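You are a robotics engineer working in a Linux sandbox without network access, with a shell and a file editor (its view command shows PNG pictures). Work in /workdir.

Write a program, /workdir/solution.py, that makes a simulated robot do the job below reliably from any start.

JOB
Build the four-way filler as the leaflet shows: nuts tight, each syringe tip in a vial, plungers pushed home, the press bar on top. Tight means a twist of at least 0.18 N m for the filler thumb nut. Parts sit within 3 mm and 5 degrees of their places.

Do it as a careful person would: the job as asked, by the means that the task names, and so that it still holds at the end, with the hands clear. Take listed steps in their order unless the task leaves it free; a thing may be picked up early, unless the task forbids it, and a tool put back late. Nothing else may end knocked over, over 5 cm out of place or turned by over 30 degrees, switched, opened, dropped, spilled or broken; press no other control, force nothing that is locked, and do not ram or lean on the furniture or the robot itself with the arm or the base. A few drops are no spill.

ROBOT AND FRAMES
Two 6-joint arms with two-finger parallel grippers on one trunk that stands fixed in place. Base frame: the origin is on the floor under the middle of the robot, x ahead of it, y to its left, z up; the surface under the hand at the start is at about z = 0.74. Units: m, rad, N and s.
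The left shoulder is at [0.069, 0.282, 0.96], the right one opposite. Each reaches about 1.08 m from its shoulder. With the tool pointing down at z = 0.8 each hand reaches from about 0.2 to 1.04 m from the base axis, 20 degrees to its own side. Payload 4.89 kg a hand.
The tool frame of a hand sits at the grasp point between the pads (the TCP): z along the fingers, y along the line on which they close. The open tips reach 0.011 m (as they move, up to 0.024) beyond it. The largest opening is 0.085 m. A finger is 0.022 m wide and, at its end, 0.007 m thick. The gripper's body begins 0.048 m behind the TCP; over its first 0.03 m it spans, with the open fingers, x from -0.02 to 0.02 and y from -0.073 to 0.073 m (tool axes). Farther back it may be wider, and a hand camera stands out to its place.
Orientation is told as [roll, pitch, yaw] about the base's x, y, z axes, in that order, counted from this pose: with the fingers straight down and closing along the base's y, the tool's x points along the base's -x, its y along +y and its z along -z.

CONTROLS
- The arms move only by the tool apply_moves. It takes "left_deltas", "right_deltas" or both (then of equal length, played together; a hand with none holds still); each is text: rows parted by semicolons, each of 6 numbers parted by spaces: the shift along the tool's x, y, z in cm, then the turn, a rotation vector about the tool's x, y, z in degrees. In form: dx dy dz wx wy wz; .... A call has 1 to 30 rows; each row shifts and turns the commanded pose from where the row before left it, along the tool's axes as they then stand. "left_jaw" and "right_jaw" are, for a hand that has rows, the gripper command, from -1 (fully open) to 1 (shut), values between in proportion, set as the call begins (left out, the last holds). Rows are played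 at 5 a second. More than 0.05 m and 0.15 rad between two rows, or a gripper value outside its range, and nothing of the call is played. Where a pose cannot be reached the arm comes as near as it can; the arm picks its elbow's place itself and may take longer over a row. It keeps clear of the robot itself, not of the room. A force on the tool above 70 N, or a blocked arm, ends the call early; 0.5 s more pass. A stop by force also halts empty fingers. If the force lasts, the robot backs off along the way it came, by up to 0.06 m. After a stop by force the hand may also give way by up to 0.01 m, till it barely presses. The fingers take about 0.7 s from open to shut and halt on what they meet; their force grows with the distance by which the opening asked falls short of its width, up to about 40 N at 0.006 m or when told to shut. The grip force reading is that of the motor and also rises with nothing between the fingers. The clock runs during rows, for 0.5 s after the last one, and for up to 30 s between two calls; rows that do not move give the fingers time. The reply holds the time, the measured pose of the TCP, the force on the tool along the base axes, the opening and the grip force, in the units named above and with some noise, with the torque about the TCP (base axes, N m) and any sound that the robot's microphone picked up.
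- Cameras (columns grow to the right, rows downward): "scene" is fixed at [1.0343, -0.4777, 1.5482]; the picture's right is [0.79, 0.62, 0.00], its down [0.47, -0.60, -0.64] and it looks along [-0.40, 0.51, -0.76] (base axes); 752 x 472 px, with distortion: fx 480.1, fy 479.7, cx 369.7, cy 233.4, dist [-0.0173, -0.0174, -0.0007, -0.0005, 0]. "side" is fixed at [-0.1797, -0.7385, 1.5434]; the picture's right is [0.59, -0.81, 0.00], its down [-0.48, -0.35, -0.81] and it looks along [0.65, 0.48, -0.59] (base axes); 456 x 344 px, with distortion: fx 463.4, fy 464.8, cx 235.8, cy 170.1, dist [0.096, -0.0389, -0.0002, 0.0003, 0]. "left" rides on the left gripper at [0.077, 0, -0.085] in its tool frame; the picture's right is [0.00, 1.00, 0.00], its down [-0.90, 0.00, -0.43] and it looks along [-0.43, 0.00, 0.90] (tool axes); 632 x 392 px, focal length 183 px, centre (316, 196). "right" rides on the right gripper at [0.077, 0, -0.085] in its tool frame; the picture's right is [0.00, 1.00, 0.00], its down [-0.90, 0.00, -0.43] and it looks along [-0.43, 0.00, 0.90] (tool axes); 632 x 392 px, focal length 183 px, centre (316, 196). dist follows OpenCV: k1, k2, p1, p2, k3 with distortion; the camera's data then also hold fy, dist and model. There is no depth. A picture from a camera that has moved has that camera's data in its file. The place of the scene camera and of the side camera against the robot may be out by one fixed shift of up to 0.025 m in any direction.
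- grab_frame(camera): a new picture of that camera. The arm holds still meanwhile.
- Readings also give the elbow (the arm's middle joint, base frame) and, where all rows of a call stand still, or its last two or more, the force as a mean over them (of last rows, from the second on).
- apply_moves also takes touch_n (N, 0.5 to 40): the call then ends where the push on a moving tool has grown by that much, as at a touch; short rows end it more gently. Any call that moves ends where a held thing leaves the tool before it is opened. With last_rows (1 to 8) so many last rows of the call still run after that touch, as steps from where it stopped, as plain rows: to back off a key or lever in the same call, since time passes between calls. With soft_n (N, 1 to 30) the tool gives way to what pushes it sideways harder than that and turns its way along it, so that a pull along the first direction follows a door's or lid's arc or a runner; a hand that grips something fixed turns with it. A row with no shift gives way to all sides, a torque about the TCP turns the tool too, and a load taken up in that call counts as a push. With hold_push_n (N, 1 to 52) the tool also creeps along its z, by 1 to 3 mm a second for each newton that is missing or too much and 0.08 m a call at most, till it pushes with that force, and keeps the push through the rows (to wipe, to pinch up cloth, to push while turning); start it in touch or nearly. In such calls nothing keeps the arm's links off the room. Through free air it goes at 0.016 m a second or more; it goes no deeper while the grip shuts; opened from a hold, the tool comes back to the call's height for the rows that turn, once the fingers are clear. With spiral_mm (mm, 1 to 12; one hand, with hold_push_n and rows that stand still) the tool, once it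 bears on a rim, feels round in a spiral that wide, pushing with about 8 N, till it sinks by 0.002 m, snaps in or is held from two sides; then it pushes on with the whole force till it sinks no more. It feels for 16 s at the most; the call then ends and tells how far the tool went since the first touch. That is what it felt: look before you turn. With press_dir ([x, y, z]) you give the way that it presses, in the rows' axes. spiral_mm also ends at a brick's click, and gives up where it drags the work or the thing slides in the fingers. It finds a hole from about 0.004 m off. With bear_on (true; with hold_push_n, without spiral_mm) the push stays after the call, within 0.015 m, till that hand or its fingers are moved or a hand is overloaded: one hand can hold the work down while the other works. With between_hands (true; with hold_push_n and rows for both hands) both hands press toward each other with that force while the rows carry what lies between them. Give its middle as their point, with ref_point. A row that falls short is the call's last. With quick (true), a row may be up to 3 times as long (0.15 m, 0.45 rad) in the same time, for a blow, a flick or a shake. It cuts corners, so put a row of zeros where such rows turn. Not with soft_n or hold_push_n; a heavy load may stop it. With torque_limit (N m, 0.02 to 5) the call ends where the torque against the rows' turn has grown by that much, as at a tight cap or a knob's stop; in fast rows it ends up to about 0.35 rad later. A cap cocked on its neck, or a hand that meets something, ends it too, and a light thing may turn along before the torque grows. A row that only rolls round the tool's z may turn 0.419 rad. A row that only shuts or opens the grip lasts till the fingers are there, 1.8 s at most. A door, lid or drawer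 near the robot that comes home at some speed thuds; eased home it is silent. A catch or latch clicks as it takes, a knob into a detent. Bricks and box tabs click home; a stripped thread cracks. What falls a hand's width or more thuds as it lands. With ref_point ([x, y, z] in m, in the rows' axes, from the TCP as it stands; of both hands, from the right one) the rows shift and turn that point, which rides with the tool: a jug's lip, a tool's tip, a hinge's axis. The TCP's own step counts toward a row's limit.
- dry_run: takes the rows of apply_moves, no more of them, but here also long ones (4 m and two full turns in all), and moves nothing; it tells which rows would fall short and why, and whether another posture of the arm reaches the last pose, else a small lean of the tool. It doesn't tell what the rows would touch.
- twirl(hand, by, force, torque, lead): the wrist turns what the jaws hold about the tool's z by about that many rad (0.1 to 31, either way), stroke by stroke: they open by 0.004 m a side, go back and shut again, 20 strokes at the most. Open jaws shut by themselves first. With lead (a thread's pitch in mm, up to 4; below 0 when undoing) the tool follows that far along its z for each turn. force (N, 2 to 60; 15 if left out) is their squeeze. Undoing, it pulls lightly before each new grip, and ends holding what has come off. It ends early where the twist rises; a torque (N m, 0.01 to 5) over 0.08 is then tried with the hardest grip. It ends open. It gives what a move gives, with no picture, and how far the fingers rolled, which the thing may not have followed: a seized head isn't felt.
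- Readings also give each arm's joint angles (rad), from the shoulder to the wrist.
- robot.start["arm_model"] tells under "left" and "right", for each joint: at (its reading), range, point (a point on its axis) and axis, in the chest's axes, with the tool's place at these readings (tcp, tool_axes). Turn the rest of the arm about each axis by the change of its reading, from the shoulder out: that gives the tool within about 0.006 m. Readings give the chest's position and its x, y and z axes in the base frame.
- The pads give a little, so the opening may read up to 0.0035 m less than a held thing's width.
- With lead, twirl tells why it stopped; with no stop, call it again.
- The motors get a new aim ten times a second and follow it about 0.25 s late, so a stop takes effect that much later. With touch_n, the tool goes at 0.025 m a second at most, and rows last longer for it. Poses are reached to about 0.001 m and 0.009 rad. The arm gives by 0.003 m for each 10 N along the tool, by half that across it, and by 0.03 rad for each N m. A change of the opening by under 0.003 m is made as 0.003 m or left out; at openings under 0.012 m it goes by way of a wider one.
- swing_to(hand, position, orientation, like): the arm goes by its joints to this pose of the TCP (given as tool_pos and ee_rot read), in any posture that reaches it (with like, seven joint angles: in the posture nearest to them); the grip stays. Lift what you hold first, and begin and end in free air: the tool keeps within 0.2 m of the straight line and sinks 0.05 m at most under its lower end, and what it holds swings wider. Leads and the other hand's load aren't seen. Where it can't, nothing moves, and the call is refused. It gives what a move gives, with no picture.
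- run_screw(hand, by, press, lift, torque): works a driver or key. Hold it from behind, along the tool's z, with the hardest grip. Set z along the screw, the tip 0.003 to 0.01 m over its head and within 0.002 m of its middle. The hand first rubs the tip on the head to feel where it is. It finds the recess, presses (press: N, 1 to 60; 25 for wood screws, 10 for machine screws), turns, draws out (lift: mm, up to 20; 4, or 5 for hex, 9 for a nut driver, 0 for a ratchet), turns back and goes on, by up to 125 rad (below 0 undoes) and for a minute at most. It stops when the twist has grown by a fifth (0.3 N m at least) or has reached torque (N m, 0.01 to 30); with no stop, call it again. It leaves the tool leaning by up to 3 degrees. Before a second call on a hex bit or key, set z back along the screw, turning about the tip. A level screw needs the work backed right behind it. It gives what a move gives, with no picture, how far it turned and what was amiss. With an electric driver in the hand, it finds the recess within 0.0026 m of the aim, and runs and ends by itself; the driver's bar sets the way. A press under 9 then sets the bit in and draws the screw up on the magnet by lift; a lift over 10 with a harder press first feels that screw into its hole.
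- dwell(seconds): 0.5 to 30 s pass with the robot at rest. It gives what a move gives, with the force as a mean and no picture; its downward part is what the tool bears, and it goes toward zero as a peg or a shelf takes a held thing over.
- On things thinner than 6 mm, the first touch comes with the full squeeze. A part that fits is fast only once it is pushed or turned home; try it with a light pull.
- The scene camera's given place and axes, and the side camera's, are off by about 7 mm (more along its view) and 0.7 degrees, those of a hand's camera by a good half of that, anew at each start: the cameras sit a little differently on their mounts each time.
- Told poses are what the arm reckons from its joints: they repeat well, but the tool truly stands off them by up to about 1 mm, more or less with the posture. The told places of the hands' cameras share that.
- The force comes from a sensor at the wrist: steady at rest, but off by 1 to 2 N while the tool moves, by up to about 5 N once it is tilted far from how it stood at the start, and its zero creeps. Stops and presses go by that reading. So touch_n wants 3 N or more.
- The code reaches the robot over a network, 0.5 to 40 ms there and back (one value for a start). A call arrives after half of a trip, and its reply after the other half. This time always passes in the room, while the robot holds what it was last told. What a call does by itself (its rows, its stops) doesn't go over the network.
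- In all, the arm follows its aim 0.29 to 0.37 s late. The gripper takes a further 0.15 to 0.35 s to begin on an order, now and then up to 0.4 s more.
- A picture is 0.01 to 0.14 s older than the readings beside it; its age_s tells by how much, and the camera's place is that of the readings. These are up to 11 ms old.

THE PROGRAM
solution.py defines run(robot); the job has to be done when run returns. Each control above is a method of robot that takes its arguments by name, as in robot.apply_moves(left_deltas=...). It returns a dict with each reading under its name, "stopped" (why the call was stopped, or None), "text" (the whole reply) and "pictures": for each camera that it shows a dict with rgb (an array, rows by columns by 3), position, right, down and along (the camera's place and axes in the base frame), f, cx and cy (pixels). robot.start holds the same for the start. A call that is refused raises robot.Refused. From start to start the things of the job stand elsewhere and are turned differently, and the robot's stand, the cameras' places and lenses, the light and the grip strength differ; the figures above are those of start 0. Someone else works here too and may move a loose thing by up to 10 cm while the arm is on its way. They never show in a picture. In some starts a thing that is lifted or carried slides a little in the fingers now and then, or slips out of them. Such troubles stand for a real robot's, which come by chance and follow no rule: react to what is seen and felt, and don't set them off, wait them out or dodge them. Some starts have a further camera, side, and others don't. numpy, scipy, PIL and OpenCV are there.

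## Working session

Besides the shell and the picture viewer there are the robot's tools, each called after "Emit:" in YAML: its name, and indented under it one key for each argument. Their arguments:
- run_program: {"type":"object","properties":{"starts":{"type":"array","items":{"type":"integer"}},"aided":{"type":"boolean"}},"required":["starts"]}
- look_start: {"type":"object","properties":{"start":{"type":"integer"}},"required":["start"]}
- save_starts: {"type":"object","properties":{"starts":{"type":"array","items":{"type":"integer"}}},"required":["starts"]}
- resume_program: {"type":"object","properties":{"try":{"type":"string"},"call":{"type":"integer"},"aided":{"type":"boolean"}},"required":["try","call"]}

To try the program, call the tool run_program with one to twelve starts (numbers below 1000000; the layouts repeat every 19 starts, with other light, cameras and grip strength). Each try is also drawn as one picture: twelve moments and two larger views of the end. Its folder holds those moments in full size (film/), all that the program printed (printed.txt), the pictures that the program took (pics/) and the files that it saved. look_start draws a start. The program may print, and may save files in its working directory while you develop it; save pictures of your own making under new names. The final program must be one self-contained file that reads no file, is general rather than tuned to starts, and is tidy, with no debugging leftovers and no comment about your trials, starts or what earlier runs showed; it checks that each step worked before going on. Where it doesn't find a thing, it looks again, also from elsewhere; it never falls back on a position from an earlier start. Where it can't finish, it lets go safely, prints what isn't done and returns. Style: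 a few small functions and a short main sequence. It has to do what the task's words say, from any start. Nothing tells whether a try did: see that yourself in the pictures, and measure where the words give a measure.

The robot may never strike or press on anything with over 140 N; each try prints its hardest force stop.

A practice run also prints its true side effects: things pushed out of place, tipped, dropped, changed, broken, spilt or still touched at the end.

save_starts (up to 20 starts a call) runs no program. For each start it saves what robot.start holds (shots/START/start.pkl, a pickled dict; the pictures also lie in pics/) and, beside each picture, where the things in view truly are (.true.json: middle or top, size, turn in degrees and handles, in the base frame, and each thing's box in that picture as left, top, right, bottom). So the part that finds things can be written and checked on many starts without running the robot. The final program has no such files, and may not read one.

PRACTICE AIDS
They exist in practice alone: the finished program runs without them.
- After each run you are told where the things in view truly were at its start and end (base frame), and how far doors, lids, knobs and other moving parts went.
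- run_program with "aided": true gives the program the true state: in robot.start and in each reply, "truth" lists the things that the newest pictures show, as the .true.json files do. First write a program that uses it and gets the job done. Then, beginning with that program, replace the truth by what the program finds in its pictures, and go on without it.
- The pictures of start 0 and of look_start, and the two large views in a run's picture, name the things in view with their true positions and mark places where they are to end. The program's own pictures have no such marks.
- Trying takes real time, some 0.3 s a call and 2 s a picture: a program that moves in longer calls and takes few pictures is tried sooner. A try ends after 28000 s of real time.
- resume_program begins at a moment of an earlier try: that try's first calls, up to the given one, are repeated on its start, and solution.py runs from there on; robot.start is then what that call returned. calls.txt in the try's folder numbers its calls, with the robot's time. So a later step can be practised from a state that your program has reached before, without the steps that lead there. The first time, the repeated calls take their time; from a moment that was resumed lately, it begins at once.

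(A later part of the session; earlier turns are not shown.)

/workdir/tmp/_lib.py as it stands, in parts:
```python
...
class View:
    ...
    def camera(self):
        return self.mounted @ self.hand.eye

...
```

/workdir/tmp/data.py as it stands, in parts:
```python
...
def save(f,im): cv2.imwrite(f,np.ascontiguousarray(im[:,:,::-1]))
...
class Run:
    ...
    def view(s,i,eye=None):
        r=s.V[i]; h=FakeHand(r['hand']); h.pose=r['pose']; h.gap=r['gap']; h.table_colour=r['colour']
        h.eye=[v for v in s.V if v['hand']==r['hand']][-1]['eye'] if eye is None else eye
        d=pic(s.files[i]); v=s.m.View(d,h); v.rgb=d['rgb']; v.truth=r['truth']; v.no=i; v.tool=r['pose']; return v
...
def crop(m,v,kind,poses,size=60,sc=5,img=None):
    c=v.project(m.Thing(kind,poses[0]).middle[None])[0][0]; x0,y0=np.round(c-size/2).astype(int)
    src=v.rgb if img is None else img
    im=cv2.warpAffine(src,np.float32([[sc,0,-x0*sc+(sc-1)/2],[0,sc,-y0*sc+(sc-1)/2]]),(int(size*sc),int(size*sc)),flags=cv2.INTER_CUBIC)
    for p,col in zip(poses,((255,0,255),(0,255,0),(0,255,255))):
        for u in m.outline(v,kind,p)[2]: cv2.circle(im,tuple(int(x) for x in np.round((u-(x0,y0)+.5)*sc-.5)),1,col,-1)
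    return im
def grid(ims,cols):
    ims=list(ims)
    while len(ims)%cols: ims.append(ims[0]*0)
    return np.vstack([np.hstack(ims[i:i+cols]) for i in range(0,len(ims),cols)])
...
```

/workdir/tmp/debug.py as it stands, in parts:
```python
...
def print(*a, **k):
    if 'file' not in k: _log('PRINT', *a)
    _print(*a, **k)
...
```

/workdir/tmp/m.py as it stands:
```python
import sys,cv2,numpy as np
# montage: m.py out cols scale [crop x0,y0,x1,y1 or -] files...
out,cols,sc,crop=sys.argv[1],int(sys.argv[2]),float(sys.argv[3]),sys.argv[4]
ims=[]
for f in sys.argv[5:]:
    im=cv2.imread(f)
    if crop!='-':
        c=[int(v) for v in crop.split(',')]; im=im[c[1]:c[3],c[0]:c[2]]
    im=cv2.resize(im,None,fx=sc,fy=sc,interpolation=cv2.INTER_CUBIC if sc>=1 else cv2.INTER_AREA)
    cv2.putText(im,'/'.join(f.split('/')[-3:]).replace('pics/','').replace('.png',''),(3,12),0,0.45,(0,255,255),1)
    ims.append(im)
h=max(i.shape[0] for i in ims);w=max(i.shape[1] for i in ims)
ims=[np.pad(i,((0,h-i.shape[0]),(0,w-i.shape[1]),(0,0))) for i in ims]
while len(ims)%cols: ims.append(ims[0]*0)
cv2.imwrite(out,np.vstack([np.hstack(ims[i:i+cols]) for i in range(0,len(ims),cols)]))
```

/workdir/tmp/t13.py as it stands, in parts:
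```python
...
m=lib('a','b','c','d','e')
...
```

```bash
cd /workdir && cat src/e_job.py
```

```text
# ------------------------------------------------------------------ the bench

class Bench:
    """What is known of the table, and the hands that work at it."""

    def __init__(self, robot):
        self.hands = [Hand(robot, "left"), Hand(robot, "right")]
        self.things, self.base, self.top = [], None, None
        self.racks, self.felt = np.full((2, *GRID), TABLE, np.float32)
        self.calibrated = False
        self.part = self.seat = None        # the part in work and the seat meant for it
        self.phantoms = []                  # finds that a closer look did not bear out

    @property
    def mounted(self):
        return [thing for thing in self.things if thing.seat is not None]

    def vacant(self):
        """The kinds and seats that are still to be filled, in the leaflet's order."""
        return [(kind, frame((place / 1000, 0, kind.level))) for kind in PARTS
                for place in kind.places[sum(thing.kind is kind and thing.done for thing in self.things):]]

    def relief(self, *without):
        gone = [*without, *(hand.load for hand in self.hands)]
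        return Relief([thing for thing in self.things if thing not in gone], self.racks, self.felt)

    def rise(self, hand):
        hand.move(self.relief().clear(hand, hand.aim[None])[0])

    def go(self, hand, goal):
        """Brings a hand over a pose, as low as is safe, once the other one is out of the way."""
        relief = self.relief()
        for other in self.hands:
            if other is not hand and apart(other.pose, other.home) > 0.02:
                other.move(*relief.route(other, other.home))
        hand.move(*relief.route(hand, goal))

    def look_around(self, point, count, hands):
        """Close views of a point, by the nearest of the hands."""
        hand = min(hands, key=lambda hand: abs(point[1] - 0.42 * hand.side) + 0.1 * (apart(hand.pose, hand.home) < 0.02))
        hand.opening, views = 0.085, []
        for tool in viewpoints(self.relief(), hand, point, count):
            self.go(hand, tool)
            views.append(hand.look())
        return views

    def scan(self):
        """Views of the whole table from above."""
        views = []
        for hand in self.hands:
            hand.opening = 0.085
            stations = [(x, y) for y, order in ((0.48, 1), (0.28, -1), (0.08, 1)) for x in (0.5, 0.69, 0.89)[::order]]
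            for x, y in stations:
                self.go(hand, frame((x, y * hand.side, 1.035), pitch=-15 * (x > 0.8)) @ DOWN)
                views.append(hand.look())
        return views

    def survey(self):
        """Finds everything that is not mounted yet; looks closely where the part in work was last."""
        views = (self.trace(self.part) if self.part else []) + self.scan()
        self.identify(views)
        if not self.calibrated:
            self.calibrate()
            self.identify(views)

    def trace(self, part):
        """Close views of where a part was last; notes whether it has ended in its seat."""
        home = self.base.pose @ self.seat
        near = apart(part.pose, home) < 0.015
        part.pose = home if near else shifted(part.pose, z=-max(headroom(self.relief(part), part), 0))
        views = self.look_around(part.middle, 3, self.hands)
        part.seat = self.seat if near and in_seat(views, part.kind, home) else None
        return views

    def calibrate(self):
        """Learns how each hand's camera sits, from close views of the base."""
        for hand in self.hands:
            views = self.look_around(self.base.middle, 5, [hand])
            self.base.pose, support = fit(views, BASE, self.base.pose, LEVEL, reach=6, hands=[hand])
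            if support < 0.7:
                raise Setback("the base is not where it was")
        self.calibrated = True

    def identify(self, views):
        """Makes a new list of the things on the table from views of all of it."""
        def account(*things):
            self.things += things
            for view in views:
                view.cover(self.things)

        mounted, self.things = self.mounted, []
        account()
        self.top, bare = find_table(views)
        account(find_leaflet(views, self.top, bare))
        pose = max(search(views, BASE, 0), key=lambda one: one[0])[1]
        if not self.calibrated:
            self.base = Thing(BASE, fit(views, BASE, pose, LEVEL, reach=6, hands=self.hands)[0])
        self.things += [self.base, *mounted]
        pose = pose @ frame(yaw=180 * (pose[:3, 0] @ self.base.pose[:3, 0] < 0))
        if self.calibrated and norm(untwist(inv(pose) @ self.base.pose) * (1, 1, 1, 0, 0, 0.1)) > 0.005:
            self.shift_base(pose)
        account()
        for kind in (PLATE, BAR, UPRIGHT, PLUNGER, BARREL, NUT, VIAL):
            account(*self.find(views, kind, len(kind.places) - sum(thing.kind is kind for thing in mounted)))
        self.racks = find_racks(views)

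    def find(self, views, kind, count):
        """So many loose parts of a kind: as they are supplied and, failing that, fallen."""
        if not count:
            return []
        found = search(views, kind, count)
        troubled = self.part and self.part.kind is kind and self.part.seat is None
        if troubled:
            found.append(refine(views, kind, self.part.pose))
        if troubled or len(likeliest(kind, found, count, self.phantoms)) < count:
            found += self.fallen(views, kind, count, self.things)
        return likeliest(kind, found, count, self.phantoms)

    def fallen(self, views, kind, count, others):
        """Candidates for parts that have fallen on the table, the base or the plate."""
        found = []
        for board in [thing for thing in self.mounted if thing.kind is PLATE] + [self.base, None]:
            for view in views:
                view.cover(others, board)
            found += search(views, kind, count, carry(board.pose, board.kind.points)[:, 2].max() - TABLE if board else 0)
        return found

    def examine(self, part):
        """Finds how a part lies, from several sides."""
        views = self.look_around(part.middle, 3, self.hands)
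        found = self.fallen(views, part.kind, -1, [thing for thing in self.things if thing is not part])
        found += [refine(views, part.kind, part.pose), *search(views, part.kind, -1)]
        found = likeliest(part.kind, [one for one in found if apart(one[1], part.pose) < 0.14], 1, [])
        if not found:
            self.phantoms.append(part)
            raise Setback(f"the {part.kind.name} is not where it was")
        part.pose = found[0].pose

    def shift_base(self, pose):
        self.base.pose = pose
        for thing in self.mounted:
            thing.pose = pose @ thing.seat

    def track_base(self, view, load):
        """Follows the filler in a close view, by its plate once that is on."""
        guide = next((thing for thing in self.mounted if thing.kind is PLATE), self.base)
        view.hide([load] + [thing for thing in self.mounted if thing.middle[2] > guide.middle[2] or thing.kind is BARREL])
        if len(outline(view, guide.kind, guide.pose)[0]) < 25:
            return
        pose, support = fit([view], guide.kind, guide.pose, LEVEL, reach=4)
        if support < 0.4:
            raise Setback("the base is not where it was")
        step = untwist(inv(guide.pose) @ pose)
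        self.shift_base(guide.pose @ twist(step if norm(step[:2]) > 0.003 else step / 2) @ inv(guide.pose) @ self.base.pose)


# ------------------------------------------------------------------ handling

LATTICE = sorted((np.array([i + j / 2, j * 0.866]) for i, j in product(range(-5, 6), repeat=2)), key=norm)[:55]
PADS = frame((0, 0, 0.015))


def descend(bench, hand, part, tool):
    """Lowers the open fingers around a part; notes where they meet something."""
    hand.move(shifted(tool, z=hand.aim[2, 3] - tool[2, 3]))
    if hand.lower(tool, 5, slow=0.003) > 0.003:
        for finger in gripper(hand.gap)[:2]:
            corners = carry(hand.pose, finger)
            fill(bench.felt, cells(corners), corners[:, 2].min() + 0.002)
        raise Setback(f"the fingers met something over the {part.kind.name}")


def pick(bench, part, grip, leeway=0.012):
    """Takes hold of a part, after a last look at it."""
    hand = grip.hand
    hand.opening = grip.width + leeway
    bench.go(hand, grip.start @ grip.tool)
    score, pose = refine([hand.look()], part.kind, grip.start, level=True)
    if score < 0.5 or apart(pose, grip.start) > 0.012:
        raise Setback(f"the {part.kind.name} is not where it was")
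    part.pose, tool = pose, pose @ grip.tool
    descend(bench, hand, part, tool)
    hand.set_jaws(0)
    if not -0.004 < hand.gap - grip.width < 0.0025:
        bench.phantoms += [part] * (hand.gap < 0.003)
        hand.set_jaws(grip.width + leeway)
        raise Setback(f"the fingers did not close on the {part.kind.name}")
    askew = untwist(inv(hand.pose @ PADS) @ tool @ PADS) * (1, 0, 1, 0, 1, 0)
    hand.load, hand.origin, hand.hold = part, part.pose, PADS @ twist(askew) @ inv(grip.tool @ PADS)


def release(bench, hand, leeways=(0.03, 0.016)):
    """Opens the fingers as wide as there is room for."""
    near = widened(bench.relief().all, 0.002)
    roomy = [more for more in leeways if depth(near, carry(hand.pose, hand_skin(round(1000 * (hand.gap + more))))) < 0]
    part, hand.load = hand.load, None
    part.pose = hand.pose @ hand.hold
    hand.set_jaws(hand.gap + max(roomy, default=0.008 if leeways else 0.005))


def see_load(hand, view):
    """Finds whether the part sits otherwise in the fingers than it was taken."""
    kind, start = hand.load.kind, hand.pose @ hand.hold
    pose, support = fit([view], kind, start, IN_HAND, hand.pose @ PADS)
    shift = norm(Thing(kind, pose).middle - Thing(kind, start).middle)
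    if support > 0.6 and (kind is PLUNGER or lean(hand.origin) > 5 or shift > 0.003):
        hand.hold = inv(hand.pose) @ pose
    hand.load.pose = hand.pose @ hand.hold


def probe(hand, tool, clearance):
    """Steps over to a tool pose at which the part would meet the seat's rim; returns how high over it it stops."""
    over = max(tool[2, 3] + 0.003, hand.aim[2, 3] + clearance)
    hand.move(shifted(hand.aim, z=over - hand.aim[2, 3]), shifted(tool, z=over - tool[2, 3]))
    return hand.lower(shifted(tool, z=-0.0045), 3, slow=0.012 + hand.load.kind.slide) - 0.0045


def peck(hand, goal, entry, play):
    """Feels for the seat around the pose in which the part would be home; returns the tool pose for that."""
    hold = hand.hold
    for offset in LATTICE:
        height = probe(hand, shifted(goal, *offset * play, entry) @ inv(hold), 0.002 * offset.any())
        if height > 0.003:
            slide = probe(hand, shifted(goal, *0.005 * goal[:2, 0], entry) @ inv(hold), min(entry, 0.02) + 0.003)
            if not -0.003 < slide < 0.045:
                raise Setback(f"something is in the way of the {hand.load.kind.name}")
            hold = hand.hold = inv(hand.pose) @ shifted(hand.pose @ hold, z=-slide)
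            height = probe(hand, shifted(goal, *offset * play, entry) @ inv(hold), 0.002)
        if height < -0.003:
            return shifted(goal, *offset * play) @ inv(hold)
    raise Setback(f"the {hand.load.kind.name} did not go into its seat")


def insert(bench, part, grip):
    """Carries the part over its seat, feels it in and lets go."""
    hand, kind, goal = grip.hand, part.kind, inv(bench.base.pose) @ grip.goal
    bench.go(hand, grip.goal @ inv(hand.hold))
    view = hand.look()
    see_load(hand, view)
    if kind is not PLATE:
        bench.track_base(view, part)
    tool = peck(hand, bench.base.pose @ goal, kind.entry, kind.play)
    if hand.lower(shifted(tool, z=grip.short or -0.007), 6, slow=0.011) < 0.003 and not grip.short:
        raise Setback(f"there is no seat under the {kind.name}")
    release(bench, hand)
    part.pose, part.seat = bench.base.pose @ bench.seat, bench.seat


def set_down(bench, hand, pose):
    """Puts what the hand holds on the table or into a rack."""
    kind = hand.load.kind
    bench.go(hand, pose @ inv(hand.hold))
    see_load(hand, hand.look())
    racked = standing(kind, pose) and pose[2, 3] > TABLE + 0.003
    tool = peck(hand, pose, 0.026, 0.001) if racked else pose @ inv(hand.hold)
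    hand.lower(shifted(tool, z=-0.005), 3, slow=0.009 + kind.slide)
    release(bench, hand)
    bench.rise(hand)


def let_go(bench):
    """Puts back what a hand still holds, or else down on a free spot, and lifts the hands clear."""
    for hand in bench.hands:
        with suppress(Setback):
            if hand.load:
                set_down(bench, hand, hand.origin)
        with suppress(Setback):
            if hand.load:
                kind, held = hand.load.kind, hand.pose @ hand.hold
                spot = next(free_spots(bench.relief(), bench.top, kind, held[:2, 3]))
                set_down(bench, hand, shifted(held, *spot - held[:2, 3], -hover(kind, held)))
        with suppress(Setback):
            if hand.load:
                release(bench, hand)
            bench.rise(hand)


def press(hand, plunger):
    """Pushes a plunger home with the shut fingertips."""
    top = plunger.pose[:3, 3] + (0, 0, PLUNGER.points[:, 2].max())
    tip = np.array([np.clip(-0.07 * hand.aim[2, 0], -0.011, 0.011), 0, fingertip(0)])
    tool = shifted(hand.aim, *(top - carry(hand.aim, tip[None])[0]))
    hand.snapped = False
    hand.move(shifted(hand.aim, z=tool[2, 3] + 0.02 - hand.aim[2, 3]))
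    hand.set_jaws(0)
    hand.move(shifted(tool, z=0.02))
    proud = hand.lower(shifted(tool, z=-0.006), 4, slow=0.011) - 0.006
    for force in (20, 35, 50):
        if proud < -0.003 or hand.snapped:
            break
        hand.play([hand.aim] * 8, hold_push_n=force, press_dir=list(-hand.aim[2, :3]))
        proud = hand.pose[2, 3] - tool[2, 3]
    hand.move(shifted(hand.pose, z=0.02))
    hand.aim = hand.pose
    if not -0.003 < proud < 0.002:
        raise Setback("the plunger is not home")


def tighten(bench, hand, nut):
    """Runs a nut that sits on its stud down the thread till it is tight."""
    hand.set_jaws(0.036)
    hand.move(shifted(hand.aim, *(nut.pose[:2, 3] - hand.aim[:2, 3])))
    for _ in range(6):
        hand.call(hand.robot.twirl, hand=hand.name, by=31, force=15, torque=0.25, lead=1.0)
        hand.opening = hand.gap
        if "twist" in hand.stopped:
            nut.pose, nut.seat = shifted(nut.pose, z=-0.006), shifted(nut.seat, z=-0.006)
            return bench.rise(hand)
    raise Setback("the nut did not get tight")


def drag_base(bench):
    """Draws the base nearer where the arms could not turn the nuts on it."""
    for _ in range(6):
        if shortfall(bench.base.pose) < 0.003 or any(thing.kind is UPRIGHT for thing in bench.mounted):
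            return
        grip = plan_drag(bench.relief(bench.base, *bench.mounted), bench.top, bench.hands, bench.base.pose)
        if grip is None:
            return
        hand = grip.hand
        pick(bench, bench.base, grip, leeway=0.005)
        try:
            hand.move(shifted(hand.aim, z=0.0005))
            hand.move(grip.goal @ inv(hand.hold), step=0.008)
            hand.play([hand.aim] * 4, soft_n=1)
        finally:
            if hand.load:
                release(bench, hand, ())
        bench.shift_base(bench.base.pose)
        bench.rise(hand)
        views = bench.look_around(bench.base.middle, 3, [hand])
        pose = max(search(views, BASE, -1), key=lambda one: one[0])[1]
        bench.shift_base(pose @ frame(yaw=180 * (pose[:3, 0] @ bench.base.pose[:3, 0] < 0)))


def nudge(bench, part):
    """Draws a fallen part away from what hems it in, if that can be done."""
    found = plan_nudge(bench.relief(part), bench.top, bench.hands, part)
    if found:
        hand, tool, way = found
        hand.opening = ASTRIDE
        bench.go(hand, tool)
        hand.lower(shifted(tool, z=-0.012), 3, slow=0.015)
        hand.move(shifted(hand.aim, *way), step=0.004, hold_push_n=6, press_dir=list(-hand.aim[2, :3]))
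        hand.aim, part.pose = hand.pose, shifted(part.pose, *way)
        bench.rise(hand)
    return bool(found)


def choose(bench, kind):
    """The loose part of a kind that is nearest to the seat and can be gripped, and the grip."""
    goal = bench.base.pose @ bench.seat
    loose = [thing for thing in bench.things if thing.kind is kind and thing.seat is None]
    for part in sorted(loose, key=lambda thing: (thing is not bench.part, apart(thing.pose, goal))):
        bench.part = part
        if not standing(kind, part.pose):
            bench.examine(part)
        grip = plan(bench.relief(part), bench.top, bench.hands, part, goal)
        if grip:
            return part, grip
    bench.felt[:] = TABLE
    raise Setback(f"no {kind.name} is within reach" if loose else f"no {kind.name} is to be seen")


def check(bench, hand, part):
    """Lifts the hand off a part that it has mounted and sees that the part stays behind."""
    bench.rise(hand)
    if not in_seat([hand.look()], part.kind, part.pose):
        bench.trace(part)
    if part.seat is None:
        raise Setback(f"the {part.kind.name} did not stay in its seat")


def fetch(bench, kind):
    """Brings a part into its seat, by way of the table where it needs a new grip; returns the hand that did it."""
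    for _ in range(4):
        part, grip = choose(bench, kind)
        pick(bench, part, grip)
        if grip.seated:
            insert(bench, part, grip)
            return grip.hand
        set_down(bench, grip.hand, grip.goal)
    raise Setback(f"no grip takes the {kind.name} to its seat")


def return_to(bench, part):
    """Brings a hand back to a part that is in its seat already."""
    grip = plan(bench.relief(part), bench.top, bench.hands, part, part.pose)
    if grip is None:
        raise Setback(f"the {part.kind.name} is out of reach")
    hand, tool = grip.hand, grip.start @ grip.tool
    hand.opening = grip.width + 0.01
    bench.go(hand, tool)
    descend(bench, hand, part, tool)
    return hand


def square(bench, plunger):
    """Turns a syringe by its plunger till the barrel's flange lies across the plate."""
    barrel = shifted(plunger.pose, z=BARREL.level - PLUNGER.level)
    for _ in range(8):
        turn = flange_turn(bench.look_around(Thing(FLANGE, barrel).middle, 2, bench.hands), barrel)
        if abs(turn) < 2.5:
            return
        hand = return_to(bench, plunger)
        hand.set_jaws(0)
        hand.move(barrel @ frame(yaw=np.clip(-turn, -20, 20)) @ inv(barrel) @ hand.aim, step=0.005)
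        hand.set_jaws(0.028)
        bench.rise(hand)
    print("A syringe is left turned in its hole.")


def mount(bench, kind, seat):
    """Fills one seat, unless a part has ended there already, and makes the part fast."""
    bench.seat = seat
    hand = None if bench.part and bench.part.seat is not None else fetch(bench, kind)
    if kind is NUT:
        tighten(bench, hand or return_to(bench, bench.part), bench.part)
    elif kind is PLUNGER:
        press(hand or return_to(bench, bench.part), bench.part)
        square(bench, bench.part)
    elif hand:
        check(bench, hand, bench.part)
    bench.part.done, bench.part, bench.felt[:] = True, None, TABLE


def run(robot):
    bench = Bench(robot)
    setbacks = 0
    while bench.vacant() and setbacks < 10:
        try:
            bench.survey()
            for kind, seat in bench.vacant():
                drag_base(bench)
                mount(bench, kind, seat)
                setbacks = 0
        except Setback as setback:
            print("Setback:", setback)
            setbacks += 1
            let_go(bench)
    for hand in bench.hands:
        with suppress(Setback):
            bench.go(hand, hand.home)
    if bench.vacant():
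        print("Not mounted:", ", ".join(kind.name for kind, _ in bench.vacant()))
```

```bash
cd /workdir && cat tmp/debug.py; echo ------; cat tmp/drop.py; echo ------; cat tmp/n1.py; echo ------; cat tmp/t13.py; echo -----; cat tmp/t16.py; echo ----; cat tmp/data.py
```

```text
# ---- development logging
import pickle as _pk, sys as _sys, traceback as _tb, time as _tm
np.set_printoptions(suppress=True, linewidth=200, precision=1)
_D = dict(truth=[], n=0, views=[], fits=[], t=0, calls=0, depth=0)
_logf = open('log.txt', 'w')
def _log(*a): print(f"{_D['calls']:4d} {_D['t']:5.0f}", *a, file=_logf, flush=True)
def _mm(v): return np.array2string(np.asarray(v) * 1000, precision=1, suppress_small=True)
_print = print
def print(*a, **k):
    if 'file' not in k: _log('PRINT', *a)
    _print(*a, **k)
def _true(kind, pose, truth=None):
    pts = kind.points; c = carry(pose, ((pts.min(0) + pts.max(0)) / 2)[None])[0]
    T = [t for t in (truth or _D['truth'] or []) if t['name'].split()[-1] == kind.name]
    if not T: return ''
    t = min(T, key=lambda t: norm(c - t['centre']))
    return f"err{_mm(c - t['centre'])} tilt {lean(pose):.1f}/{t['tilt']}" + (f" yaw {(heading(pose) - t['yaw'] + 90) % 180 - 90:.1f}" if kind.turns == 2 else '')
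class _Robot:
    def __init__(s, r): s.r = r; s.start = r.start; s.Refused = r.Refused
    def __getattr__(s, n):
        def f(**k):
            _D['calls'] += 1
            o = getattr(s.r, n)(**k); _D['t'] = o.get('t', _D['t']); _D['last'] = o
            if 'truth' in o and n == 'grab_frame': _D['truth'] = o['truth']
            if _D['calls'] > 3000: raise RuntimeError('too many calls')
            heard = [l for l in o['text'].split('\n') if 'heard' in l]
            if heard or n == 'twirl' or (o.get('stopped') and ('touch_n' not in k or 'left the' in o['stopped'])):
                _log('  *', n, (o.get('stopped') or '')[:110], *([_mm(o[h+'_tool_pos']) for h in ('left', 'right') if h+'_deltas' in k]), *heard, *[l[:150] for l in o['text'].split('\n') if n == 'twirl' and 'roll' in l])
            return o
        return f
_look = Hand.look
def _l(s):
    v = _look(s); v.no = len(_D['views'])
    _D['views'].append(dict(hand=s.name, pose=s.pose, gap=s.gap, eye=s.eye, truth=_D['truth'], call=_D['calls'], colour=s.table_colour)); return v
Hand.look = _l
_fit = fit
def fit(views, kind, start, spread, axes=None, reach=5, floor=0.0, hands=()):
    pose, sup = _fit(views, kind, start, spread, axes, reach, floor, hands)
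    who = _sys._getframe(1).f_code.co_name; who = _sys._getframe(2).f_code.co_name if who == 'refine' else who
    if who not in ('search', '<listcomp>', 'flange_turn'):
        _D['fits'].append(dict(who=who, views=[v.no for v in views], kind=kind.name, start=start, spread=spread, axes=axes, reach=reach, floor=floor, pose=pose))
        mv = Thing(kind, pose).middle - Thing(kind, start).middle
        _log(f'  fit {who} {kind.name} v{views[-1].no} sup {sup:.2f} pl {0 if kind is FLANGE else plainness(views, kind, pose):.2f} moved{_mm(mv)}', _true(kind, pose), *[_mm(untwist(h.eye)) for h in hands])
    return pose, sup
def _wrap(name, after=None, before=None, owner=None):
    g = owner.__dict__[name] if owner else globals()[name]
    def f(*a, **k):
        if before: _log(name, before(*a, **k))
        r = g(*a, **k)
        if after: _log(name, after(r, *a, **k))
        return r
    setattr(owner, name, f) if owner else globals().__setitem__(name, f)
_wrap('mount', before=lambda b, k, p: f'======== {k.name} {p[0,3]*1000:.0f}')
_gs = lambda g, *a: g and f'{g.hand.name} w{g.width*1000:.0f} tilt {180-lean(g.start@g.tool):.0f}/{180-lean(g.goal@g.tool):.0f} seated {g.seated} short {g.short*1000:.0f} from{_mm(g.start[:3,3])} lean {lean(g.start):.0f} to{_mm(g.goal[:3,3])}'
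_wrap('plan', _gs); _wrap('plan_drag', _gs)
_wrap('pick', lambda r, b, p, g, **k: f'gap {g.hand.gap*1000:.1f} off{_mm(untwist(g.hand.hold @ g.tool)[:3])}')
_lower = Hand.lower
def _lo(s, goal, force, slow=0.006):
    r = _lower(s, goal, force, slow); _D.setdefault('low', []).append(f"{r*1000:.1f}{'!' if s.stopped else ''}"); return r
Hand.lower = _lo
def _lows(): return ' '.join(_D.pop('low', []))
_peck = peck
def peck(hand, goal, entry, play):
    tool = goal @ inv(hand.hold)
    _lows(); rec = dict(who='peck', kind=hand.load.kind.name, views=[len(_D['views']) - 1], tool=tool, hold=hand.hold, found=None); _D['fits'].append(rec)
    try: r = _peck(hand, goal, entry, play)
    finally: l = _lows().split(); _log('  peck', len(l), *l[:3], '..', *l[3:][-3:])
    rec['found'] = hand.pose; rec['n'] = len(l)
    _log('  in at', _mm(r[:3, 3] - tool[:3, 3])); return r
_wrap('release', before=lambda b, h, *a: f"{_lows()} F{_D['last'].get(h.name+'_ft_force')} M{_D['last'].get(h.name+'_moment')}")
_wrap('press', lambda r, *a: _lows()); _wrap('in_seat', lambda r, *a: r)
_wrap('flange_turn', lambda r, v, p: f'{r:.1f} true ' + _true(BARREL, p))
_lik = likeliest
def likeliest(kind, found, count, ph):
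    r = _lik(kind, found, count, ph); more = _lik(kind, found, count + 1, ph)
    sc = lambda t: max(s for s, p in found if p is t.pose)
    _sys._getframe(1).f_code.co_name == 'find' and _D.get('lf') == (kind, len(found)) or _log('  found', kind.name, *[f'{sc(t):.2f}{_mm(t.middle).replace(" ",",").replace(",,",",")}L{lean(t.pose):.0f}' for t in more], _true(kind, r[0].pose) if count == 1 and r else ''); _D['lf'] = (kind, len(found)); return r
_plan = plan
def plan(relief, top, hands, part, seat):
    b = _sys._getframe(1).f_locals['bench']; g = _plan(relief, top, hands, part, seat)
    _D['fits'].append(dict(who='plan', kind=part.kind.name, views=[len(_D['views']) - 1], part=b.things.index(part), seat=seat, ok=bool(g), things=[(t.kind.name, t.pose, t.seat) for t in b.things], maps=__import__('zlib').compress(_pk.dumps((b.racks, b.felt, b.top)))))
    return g
_run = run
def run(robot):
    t0 = _tm.time()
    try: _run(_Robot(robot))
    except Exception: _log(_tb.format_exc()); _print(_tb.format_exc()[-600:])
    _log('END', f'{_tm.time()-t0:.0f}s real')
    _pk.dump((_D['views'], _D['fits']), open('dbg.pkl', 'wb'))
------


# ---- practice harness: lets one part of each kind fall on the way to its seat
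_insert = insert
_H = dict(rng=None, dropped=set(), fails=0, tries={})
def insert(bench, part, grip):
    hand, kind = grip.hand, part.kind
    if _H['rng'] is None: _H['rng'] = np.random.default_rng(int(abs(bench.base.pose[:2, 3].sum()) * 1e7) + _SEED)
    rng = _H['rng']; left = sum(k is kind for k, _ in bench.vacant())
    if kind.name in _KINDS and kind not in _H['dropped'] and rng.random() < 1 / left:
        _H['dropped'].add(kind)
        way = hand.path(*bench.relief().route(hand, grip.goal @ inv(hand.hold)))
        n = int(rng.integers(2, max(len(way) - 3, 3)))
        hand.play(way[:n]); hand.load = None; hand.opening = hand.gap + 0.012; hand.play(way[n:n + 2])
        part.pose = hand.pose @ hand.hold; hand.set_jaws(0)
        _log('DROP', kind.name, n, len(way), _mm(part.middle))
        raise Setback(f'the {kind.name} was dropped by the harness')
    return _insert(bench, part, grip)
_mount2 = mount
def mount(bench, kind, seat):
    key = (kind.name, seat[0, 3]); _H['tries'][key] = _H['tries'].get(key, 0) + 1
    if _H['tries'][key] > 5:
        _log('PRINT GAVE UP', key); _print('GAVE UP', key)
        if kind in (UPRIGHT, PLATE, BAR): raise RuntimeError('gave up')
        t = Thing(kind, bench.base.pose @ seat, seat, True); bench.things.append(t); bench.part = None
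        if kind is BARREL: PLUNGER.places = PLUNGER.places[:0]; BAR.places = ()
        return
    _mount2(bench, kind, seat)
------

def _run(robot):
    bench = Bench(robot); bench.survey()
    for kind in (PLUNGER, BARREL, VIAL):
      try:
        part = [t for t in bench.things if t.kind is kind][0]
        bench.seat = frame((0.06, 0, kind.level)); bench.part = part
        if kind is NUT: bench.examine(part)
        else:
            relief = bench.relief(part); spot = next(free_spots(relief, bench.top, kind, np.array([0.55, 0.2 - 0.1 * PARTS.index(kind) % 3])))
            rest = frame((*spot, TABLE), 180) @ resting(kind, *kind.falls[0])
            for yaw in range(0, 360, 45):
                rest = frame((*spot, TABLE), yaw) @ resting(kind, *kind.falls[0])
                c = [(rate_holds(relief, h, kind, part.pose), rate_holds(relief, h, kind, rest, 0.006)) for h in bench.hands]
                t = np.array([a[0] + b[0] for a, b in c]); s, k = np.unravel_index(t.argmin(), t.shape)
                if np.isfinite(t[s, k]): break
            g = Grip(bench.hands[s], holds(kind)[1][k], holds(kind)[0][k], c[s][0][1][k], c[s][1][1][k], 0, False)
            pick(bench, part, g); set_down(bench, g.hand, g.goal); bench.examine(part)
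        for turn, gap, force in ((0, 0, 6), (90, 0, 6), (180, 0, 6), (270, 0, 6), (45, 0, 6)):
            ax = part.pose[:3, 2] * (1, 1, 0) if kind is not NUT else np.array([1., 0, 0])
            way = frame(yaw=turn)[:3, :3] @ unit(ax) * 0.03
            hand = bench.hands[0]; p0 = part.middle
            top = p0 + (0, 0, carry(part.pose, kind.solids[0])[:, 2].max() - p0[2])
            tool = frame(top, np.degrees(np.arctan2(ax[1], ax[0]))) @ DOWN @ frame((0, 0, -fingertip(ASTRIDE))); hand.opening = ASTRIDE
            if abs(posture(1, tool)[1]) > 2: tool = tool @ frame(yaw=180)
            bench.go(hand, tool); hand.lower(shifted(tool, z=-0.008), 3, slow=0.012)
            hand.move(shifted(hand.aim, *way), step=0.004, hold_push_n=force, press_dir=list(-hand.aim[2, :3]))
            F = _D['last']['left_ft_force']; hand.aim = hand.pose; bench.rise(hand); bench.examine(part)
            _print(kind.name, turn, force, 'way', _mm(way), 'moved', _mm(part.middle - p0), 'F', F)
      except Setback as e: _print(kind.name, e); let_go(bench)
------
import sys; sys.path.insert(0,'/workdir/tmp')
from data import *
m=lib('a','b','c','d','e')
def load(kind):
    S=[];Rs={}
    for e in pickle.load(open('tmp/exam.pkl','rb')):
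        if e['kind']!=kind: continue
        R=Rs.get(e['run']) or Rs.setdefault(e['run'],Run(m,e['run']))
        vs=[R.view(i) for i in e['views']]
        T=[t for v in vs for t in v.truth or [] if t['name'].split()[-1]==kind]
        if not T: continue
        t=min(T,key=lambda t:np.linalg.norm(t['centre']-e['start'][:3,3]))
        if np.linalg.norm(t['centre']-e['start'][:3,3])>.04+.06*(kind!='nut'): continue
        for v in vs: v.cover([m.Thing(R.K[k],p) for k,p,s in e['things']])
        S.append((e,vs,t))
    return S
if __name__=='__main__':
    S=load('nut'); print(len(S),[t['tilt'] for e,v,t in S])
    for lo,hub,dia,top in ((8,12.5,26,16),(7,13,26,16),(6,13,26,16),(6,13,25.5,16),(6,13,25,16),(7,13,25.5,16),(7,13,25,16)):
        K=m.Kind('nut','brass',[m.disc(dia,lo,top),m.disc(hub,0,lo)]); r=[]
        for e,vs,t in S:
            if t['tilt']==0:
                p,s=m.fit(vs,K,m.frame((*t['centre'][:2],t['centre'][2]-.008)),m.FLAT); q,s2=m.fit(vs,K,p,m.ANYHOW); r.append((s,(p[2,3]-.74)*1000,m.lean(q),s2))
        r=np.array(r); print(lo,hub,dia,'sup',np.percentile(r[:,0],[0,25,50]).round(2),'z',np.percentile(r[:,1],[0,50,100]).round(1),'lean',np.percentile(r[:,2],[50,100]).round(1),'free',np.median(r[:,3]).round(2))
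-----
from t13 import *
import time
kind=sys.argv[1]; S=load(kind); K={k.name:k for k in m.PARTS}[kind]; M=[]; t0=time.time()
for j,(e,vs,t) in enumerate(S):
    F=[m.refine(vs,K,e['start'])]+m.search(vs,K,-1,False)+m.search(vs,K,-1,True)
    F.sort(key=lambda f:-f[0]); s,p=F[0]
    c=m.carry(p,((K.points.min(0)+K.points.max(0))/2)[None])[0]
    wrong=[(a,m.lean(q)) for a,q in F if q[:3,2]@p[:3,2]<.8][:1] or [(0,0)]
    M.append(s-wrong[0][0])
    if abs(m.lean(p)-t['tilt'])>3 or s-wrong[0][0]<.15 or t['tilt']>0 or np.linalg.norm(c-t['centre'])>.002:
        print(j,e['run'][5:],e['views'][0],f"score {s:.2f} lean {m.lean(p):.0f}/{t['tilt']} err",np.round((c-t['centre'])*1000,1),f'next {wrong[0][0]:.2f} L{wrong[0][1]:.0f}')
print(len(S),np.percentile(M,[0,10,50]),(time.time()-t0)/len(S))
----
import sys,glob,json,cv2,numpy as np
sys.path.insert(0,'/workdir/tmp')
from truth import truth
np.set_printoptions(suppress=True,linewidth=170,precision=3)
def pic(f):
    d=json.load(open(f.replace('.png','.json'))); d['rgb']=cv2.imread(f)[:,:,::-1].copy(); d['file']=f; return d
def survey(i):
    d=glob.glob(f'/workdir/runs/02[23]_start{i}')[0]
    return [pic(f) for f in sorted(glob.glob(d+'/pics/*.png')) if '/000_' not in f]
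def things(i,n): return [t for t in truth(i) if t['name'].split()[-1]==n]
def tpose(t):
    from scipy.spatial.transform import Rotation as R
    T=np.eye(4); T[:3,:3]=R.from_euler('z',t['yaw'],degrees=True).as_matrix(); T[:3,3]=t['centre']; return T
def lib(*names):
    import types
    m=types.ModuleType('sol'); sys.modules['sol']=m
    src=''.join(open(f).read()+'\n\n' for f in sorted(glob.glob('/workdir/src/*.py')) if f.split('/')[-1][0] in names)
    open('/workdir/tmp/_lib.py','w').write(src)
    exec(compile(src,'/workdir/tmp/_lib.py','exec'),m.__dict__); return m
class FakeHand:
    def __init__(s,name): s.name=name; s.eye=np.eye(4); s.gap=0.085; s.table_colour=np.array([100,120,145.]); s.side=1 if name=='left' else -1
CAM=np.eye(4); CAM[:3]=np.array([[0,1,0],[-0.9026,0,-0.4305],[-0.4305,0,0.9026],[0.077,0,-0.085]]).T
def mkview(m,d,H,gap=0.085):
    h=H['left' if '_left' in d['file'] else 'right']; C=np.eye(4); C[:3]=np.array([d[k] for k in ('right','down','along','position')]).T
    h.pose=C@np.linalg.inv(CAM); h.gap=gap; v=m.View(d,h); v.rgb=d['rgb']; v.file=d['file']; return v
def hands(): return {n:FakeHand(n) for n in ('left','right')}
def draw(m,v,kind,pose,im=None,sc=1,col=(255,0,255)):
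    im=cv2.resize(v.rgb,None,fx=sc,fy=sc,interpolation=cv2.INTER_CUBIC) if im is None else im
    for u in m.outline(v,kind,pose)[2]: cv2.circle(im,tuple(int(x) for x in np.round((u+.5)*sc-.5)),0 if sc<3 else 1,col,-1)
    return im
def save(f,im): cv2.imwrite(f,np.ascontiguousarray(im[:,:,::-1]))
import pickle
class Run:
    def __init__(s,m,d):
        s.m=m; s.d=d; s.V,s.F=pickle.load(open(d+'/dbg.pkl','rb'))
        s.files=sorted((f for f in glob.glob(d+'/pics/*.png') if '/000_' not in f),key=lambda f:int(f.split('/')[-1].split('_')[0]))
        s.K={k.name:k for k in (m.LEAFLET,m.BASE,*m.PARTS)}
    def view(s,i,eye=None):
        r=s.V[i]; h=FakeHand(r['hand']); h.pose=r['pose']; h.gap=r['gap']; h.table_colour=r['colour']
        h.eye=[v for v in s.V if v['hand']==r['hand']][-1]['eye'] if eye is None else eye
        d=pic(s.files[i]); v=s.m.View(d,h); v.rgb=d['rgb']; v.truth=r['truth']; v.no=i; v.tool=r['pose']; return v
    def true(s,kind,pose,i):
        pts=kind.points; c0=(pts.min(0)+pts.max(0))/2; c=s.m.carry(pose,c0[None])[0]
        T=[t for t in s.V[i]['truth'] or [] if t['name'].split()[-1]==kind.name]
        if not T: return None,None
        t=min(T,key=lambda t:np.linalg.norm(c-t['centre'])); return c-t['centre'],t
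def crop(m,v,kind,poses,size=60,sc=5,img=None):
    c=v.project(m.Thing(kind,poses[0]).middle[None])[0][0]; x0,y0=np.round(c-size/2).astype(int)
    src=v.rgb if img is None else img
    im=cv2.warpAffine(src,np.float32([[sc,0,-x0*sc+(sc-1)/2],[0,sc,-y0*sc+(sc-1)/2]]),(int(size*sc),int(size*sc)),flags=cv2.INTER_CUBIC)
    for p,col in zip(poses,((255,0,255),(0,255,0),(0,255,255))):
        for u in m.outline(v,kind,p)[2]: cv2.circle(im,tuple(int(x) for x in np.round((u-(x0,y0)+.5)*sc-.5)),1,col,-1)
    return im
def grid(ims,cols):
    ims=list(ims)
    while len(ims)%cols: ims.append(ims[0]*0)
    return np.vstack([np.hstack(ims[i:i+cols]) for i in range(0,len(ims),cols)])
def resurvey(m,R,first,last,prep=None,suspect=None):
    """offline Bench from the views first..last of a run"""
    views=[R.view(i) for i in range(first,last+1)]
    H={}
    for v in views: v.hand=H.setdefault(v.hand.name,v.hand)
    b=m.Bench.__new__(m.Bench); b.hands=[H['left'],H['right']]; b.things=[]; b.base=None; b.scan=lambda:views; b.look_around=lambda *a:[]
    b.racks,b.felt=np.full((2,*m.GRID),m.TABLE,np.float32); b.calibrated=False; b.part=None; b.phantoms=[]; b.calibrate=lambda:None
    for h in b.hands: h.load=None
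    if prep: prep(b)
    b.identify(views); b.views=views; return b
def show(m,relief,f='/workdir/tmp/o.png',marks=(),box=(0.4,1.3,-0.7,0.6),sc=1.5):
    im=cv2.applyColorMap(np.uint8(np.clip(np.sqrt(np.clip((relief.all-m.TABLE)/0.25,0,1))*255,0,255)),cv2.COLORMAP_TURBO)
    for p in marks: cv2.circle(im,tuple(int(x) for x in m.cells(np.array(p))),2,(255,255,255),-1)
    (x0,y0),(x1,y1)=m.cells(np.array([[box[0],box[2]],[box[1],box[3]]])).astype(int)
    im=im[y0:y1,x0:x1].transpose(1,0,2)[::-1,::-1]
    im=cv2.resize(np.ascontiguousarray(im),None,fx=sc,fy=sc,interpolation=cv2.INTER_NEAREST)
    if f: cv2.imwrite(f,im)
    return im
def state(m,R,f):
    """planner state of a logged plan call: things, part, relief, top, hands"""
    import zlib,types
    racks,felt,top=pickle.loads(zlib.decompress(f['maps']))
    things=[m.Thing(R.K[k],p,s) for k,p,s in f['things']]; part=things[f['part']]
    return things,part,m.Relief([t for t in things if t is not part],racks,felt),top,[types.SimpleNamespace(side=s,name=n) for s,n in((1,'left'),(-1,'right'))]
```

```bash
cd /workdir && ls runs | tail -30; for d in runs/032_start0 runs/033_start4; do echo == $d; grep -n -i -B8 -A4 "not where" $d/log.txt $d/printed.txt | cut -c1-220 | head -60; done
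```

```text
029_start21
029_start22
029_start23
029_start26
029_start29
029_start30
029_start32
029_start33
029_start34
029_start36
030_start21
030_start22
030_start23
030_start26
030_start29
030_start30
030_start32
030_start33
030_start34
030_start36
031_start0
031_start1
031_start2
031_start3
031_start4
031_start6
031_start7
031_start8
032_start0
033_start4
== runs/032_start0
runs/032_start0/printed.txt-1-barrel 0 4 way [21.  21.4  0. ] moved [13.5 14.3 -0.6] F [-2.2, -2.0, 4.7]
runs/032_start0/printed.txt-2-barrel 90 4 way [-21.4  21.    0. ] moved [-2.   0.3  0.5] F [0.1, 0.0, -0.3]
runs/032_start0/printed.txt-3-barrel 180 8 way [-20.7 -21.7   0. ] moved [-14.9 -18.4  -0.1] F [2.9, 2.4, 6.0]
runs/032_start0/printed.txt-4-barrel 270 8 way [ 21.6 -20.8   0. ] moved [ 10.1 -10.6   2.3] F [-1.4, -1.4, 4.8]
runs/032_start0/printed.txt:5:plunger the plunger is not where it was
runs/032_start0/printed.txt-6-vial 0 4 way [-30.    0.2   0. ] moved [-17.8   1.5   0.5] F [2.6, -0.5, 4.5]
runs/032_start0/printed.txt-7-vial 90 4 way [-0.1 30.   0. ] moved [0.5 4.1 1. ] F [-0.1, -0.6, -0.3]
runs/032_start0/printed.txt-8-vial 180 8 way [-30.    0.6   0. ] moved [-26.   -1.1   0.6] F [3.9, 0.1, 7.4]
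runs/032_start0/printed.txt-9-vial 270 8 way [ -0.4 -30.    0. ] moved [ -0.3 -16.4  -0.4] F [-0.4, 0.2, 0.3]
== runs/033_start4
runs/033_start4/printed.txt:1:plunger the plunger is not where it was
runs/033_start4/printed.txt-2-barrel 0 6 way [21.  21.4  0. ] moved [17.3 15.8 -0.7] F [-2.4, -2.9, 5.9]
runs/033_start4/printed.txt-3-barrel 90 6 way [-21.4  21.    0. ] moved [-19.8  19.4   0.6] F [2.6, -2.8, 6.2]
runs/033_start4/printed.txt-4-barrel 180 6 way [-20.7 -21.8   0. ] moved [-12.4 -14.6   0.2] F [2.2, 2.2, 5.0]
runs/033_start4/printed.txt-5-barrel 270 6 way [ 21.7 -20.7   0. ] moved [ 13.3 -13.5   1.8] F [0.1, -1.8, 4.2]
```

```bash
cd /workdir && for d in runs/032_start0 runs/033_start4; do echo == $d; grep -n -i "plunger" $d/log.txt | cut -c1-220 | head -30; done; sed -n 14,40p runs/033_start4/log.txt | cut -c1-200; cat tmp/v.py
```

```text
== runs/032_start0
9:  39    70   found plunger 1.45[646.3,171.3,789.5]L0 1.40[653.7,267.,789.5]L0 1.38[657.8,314.8,789.5]L0 1.37[650.,219.1,789.5]L0 
22:  64   154   found plunger 1.43[648.9,174.1,789.5]L0 1.41[656.1,269.6,789.5]L0 1.33[652.4,221.9,789.5]L0 1.31[660.1,317.3,789.5]L0 
45: 125   362   fit pick plunger v45 sup 0.72 pl 0.44 moved[-22.4   1.2   0. ] err[ -34.5 -141.7   -0.2] tilt 0.0/0
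== runs/033_start4
9:  39    71   found plunger 1.32[703.2,194.1,789.5]L0 1.30[711.4,147.,789.5]L0 1.29[694.9,241.3,789.5]L0 1.21[719.6,99.9,789.5]L0 
22:  64   157   found plunger 1.33[695.1,244.5,789.5]L0 1.32[702.7,196.8,789.5]L0 1.29[711.1,149.9,789.5]L0 1.20[719.5,102.5,789.5]L0 
26:  67   182   fit pick plunger v28 sup 0.74 pl 0.44 moved[-17.2  -1.5   0. ] err[-17.1  -3.   -0.2] tilt 0.0/0
  64   157   fit calibrate base v27 sup 0.92 pl 0.26 moved[0.1 0.3 0. ] err[ 0.7 -0.   0. ] tilt 0.0/0 yaw 0.2 [4.5 4.1 2.2 2.7 1.9 6. ]
  64   157   fit find_leaflet leaflet v17 sup 0.72 pl 0.66 moved[-2.2 -4.9 -0. ] 
  64   157   fit find_leaflet leaflet v17 sup 0.72 pl 0.66 moved[27.7 -8.  -0. ] 
  64   157   fit find_leaflet leaflet v17 sup 0.08 pl 0.02 moved[-2.   6.4  0. ] 
  64   157   fit find_leaflet leaflet v17 sup 0.72 pl 0.66 moved[ 0. -0. -0.] 
  64   157   found plate 1.72[,692.7,-414.4,760.7]L0 err[-0.3 -1.4  0.7] tilt 0.0/0 yaw -0.3
  64   157   found bar 1.99[,558.5,-449.1,757.5]L7 err[ 0.5 -1.1 -0.5] tilt 7.1/6 yaw 0.1
  64   157   found upright 1.49[,870.,-391.7,813.5]L0 1.40[,855.8,-329.1,813.5]L0 
  64   157   found plunger 1.33[695.1,244.5,789.5]L0 1.32[702.7,196.8,789.5]L0 1.29[711.1,149.9,789.5]L0 1.20[719.5,102.5,789.5]L0 
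  64   157   found barrel 1.51[821.4,285.,793.,]L0 1.44[809.8,141.6,793.,]L0 1.41[817.5,237.1,793.,]L0 1.39[813.7,189.4,793.,]L0 
  64   157   found nut 1.38[,899.8,-134.4,751.9]L0 1.32[,558.8,-161.1,752.8]L0 
  64   157   found vial 1.56[891.3,110.2,767.,]L0 1.47[910.7,,1.,767.,]L0 1.33[728.,317.9,767.,]L0 1.12[545.4,151.4,767.,]L0 
  67   182   fit pick plunger v28 sup 0.74 pl 0.44 moved[-17.2  -1.5   0. ] err[-17.1  -3.   -0.2] tilt 0.0/0
  71   191   fit pick barrel v29 sup 0.96 pl 0.74 moved[-0.7  2.   0. ] err[-0.3  0.9  0. ] tilt 0.0/0 yaw -0.2
  74   196 pick gap 28.7 off[-0.2  0.   0.2]
  77   204   fit see_load barrel v30 sup 0.65 pl 0.49 moved[-0.3 -0.1  0.2] err[-0.3 -0.5 -0.1] tilt 87.8/88 yaw -0.3
  78   209 release 0.4 3.8! F[-0.9, 0.8, 1.3] M[-0.11, -0.09, 0.13]
  87   229   fit examine barrel v31 sup 0.95 pl 0.79 moved[-1.4  2.3  0.8] err[ 0.2 -0.4  0.7] tilt 88.5/88 yaw 1.1
  87   229   fit examine barrel v31 sup 0.88 pl 0.78 moved[-0.2  0.4 -0.4] err[ 0.2 -0.2  0.7] tilt 88.0/88 yaw 84.6
  87   229   found barrel 1.75[,715.,-198.5,749.8]L89 err[ 0.2 -0.4  0.7] tilt 88.5/88 yaw 1.1
 103   292   fit examine barrel v34 sup 0.46 pl 0.38 moved[ 4.6  3.1 -1.2] err[-12.2 -12.3  -0.5] tilt 88.9/88 yaw 0.8
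 103   292   fit examine barrel v34 sup 0.47 pl 0.41 moved[ 2.1  2.3 -0.7] err[ -9.9 -10.1  -0.5] tilt 88.0/88 yaw 84.6
 103   292   found barrel 1.64[,732.3,-182.7,749.1]L89 err[ 0.5  0.5 -0. ] tilt 88.7/88 yaw 1.2
 119   354   fit examine barrel v37 sup 0.04 pl -0.15 moved[-5.   4.4 -2.4] err[ 15.4 -14.   -2.3] tilt 90.5/88 yaw -11.4
 119   354   fit examine barrel v37 sup 0.08 pl 0.06 moved[-6.6  7.1  2.6] err[ 8.8 -7.   2.2] tilt 88.0/88 yaw 83.7
 119   354   found barrel 1.67[,712.5,-163.3,749.7]L88 err[0.8 0.8 0.6] tilt 88.5/88 yaw 0.0
 135   416   fit examine barrel v40 sup 0.56 pl 0.50 moved[-5.4 -7.2  0.4] err[7.3 7.6 1. ] tilt 88.4/88 yaw -4.5
# v.py rundir cols scale crop|- viewnumbers... -> tmp/o.png
import sys,glob,subprocess
files=sorted((f for f in glob.glob(sys.argv[1]+'/pics/*.png') if '/000_' not in f),key=lambda f:int(f.split('/')[-1].split('_')[0]))
subprocess.run(['python3','/workdir/tmp/m.py','/workdir/tmp/o.png',*sys.argv[2:5],*[files[int(i)] for i in sys.argv[5:]]])
```

```bash
cd /workdir && cat > tmp/t30.py <<'E'
from t13 import *
ims=[]
for d in ('runs/032_start0','runs/033_start4'):
    R=Run(m,d)
    f=[f for f in R.F if f['who']=='pick' and f['kind']=='plunger'][0]
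    v=R.view(f['views'][0]); print(v.tool.round(3), v.camera[:3,3], f['start'][:3,3])
    ims.append(crop(m,v,m.PLUNGER,[f['start'],f['pose']],size=200,sc=3))
save('tmp/o.png',grid(ims,2))
E
python3 tmp/t30.py
```

```text
[[-0.499  0.082  0.863  0.629]
 [ 0.04   0.997 -0.071  0.176]
 [-0.866 -0.001 -0.5    0.868]
 [ 0.     0.     0.     1.   ]] [0.517 0.186 0.845] [0.649 0.174 0.746]
[[-0.486 -0.215  0.847  0.676]
 [-0.111  0.976  0.185  0.24 ]
 [-0.867 -0.004 -0.498  0.868]
 [ 0.     0.     0.     1.   ]] [0.569 0.222 0.847] [0.695 0.244 0.746]
```

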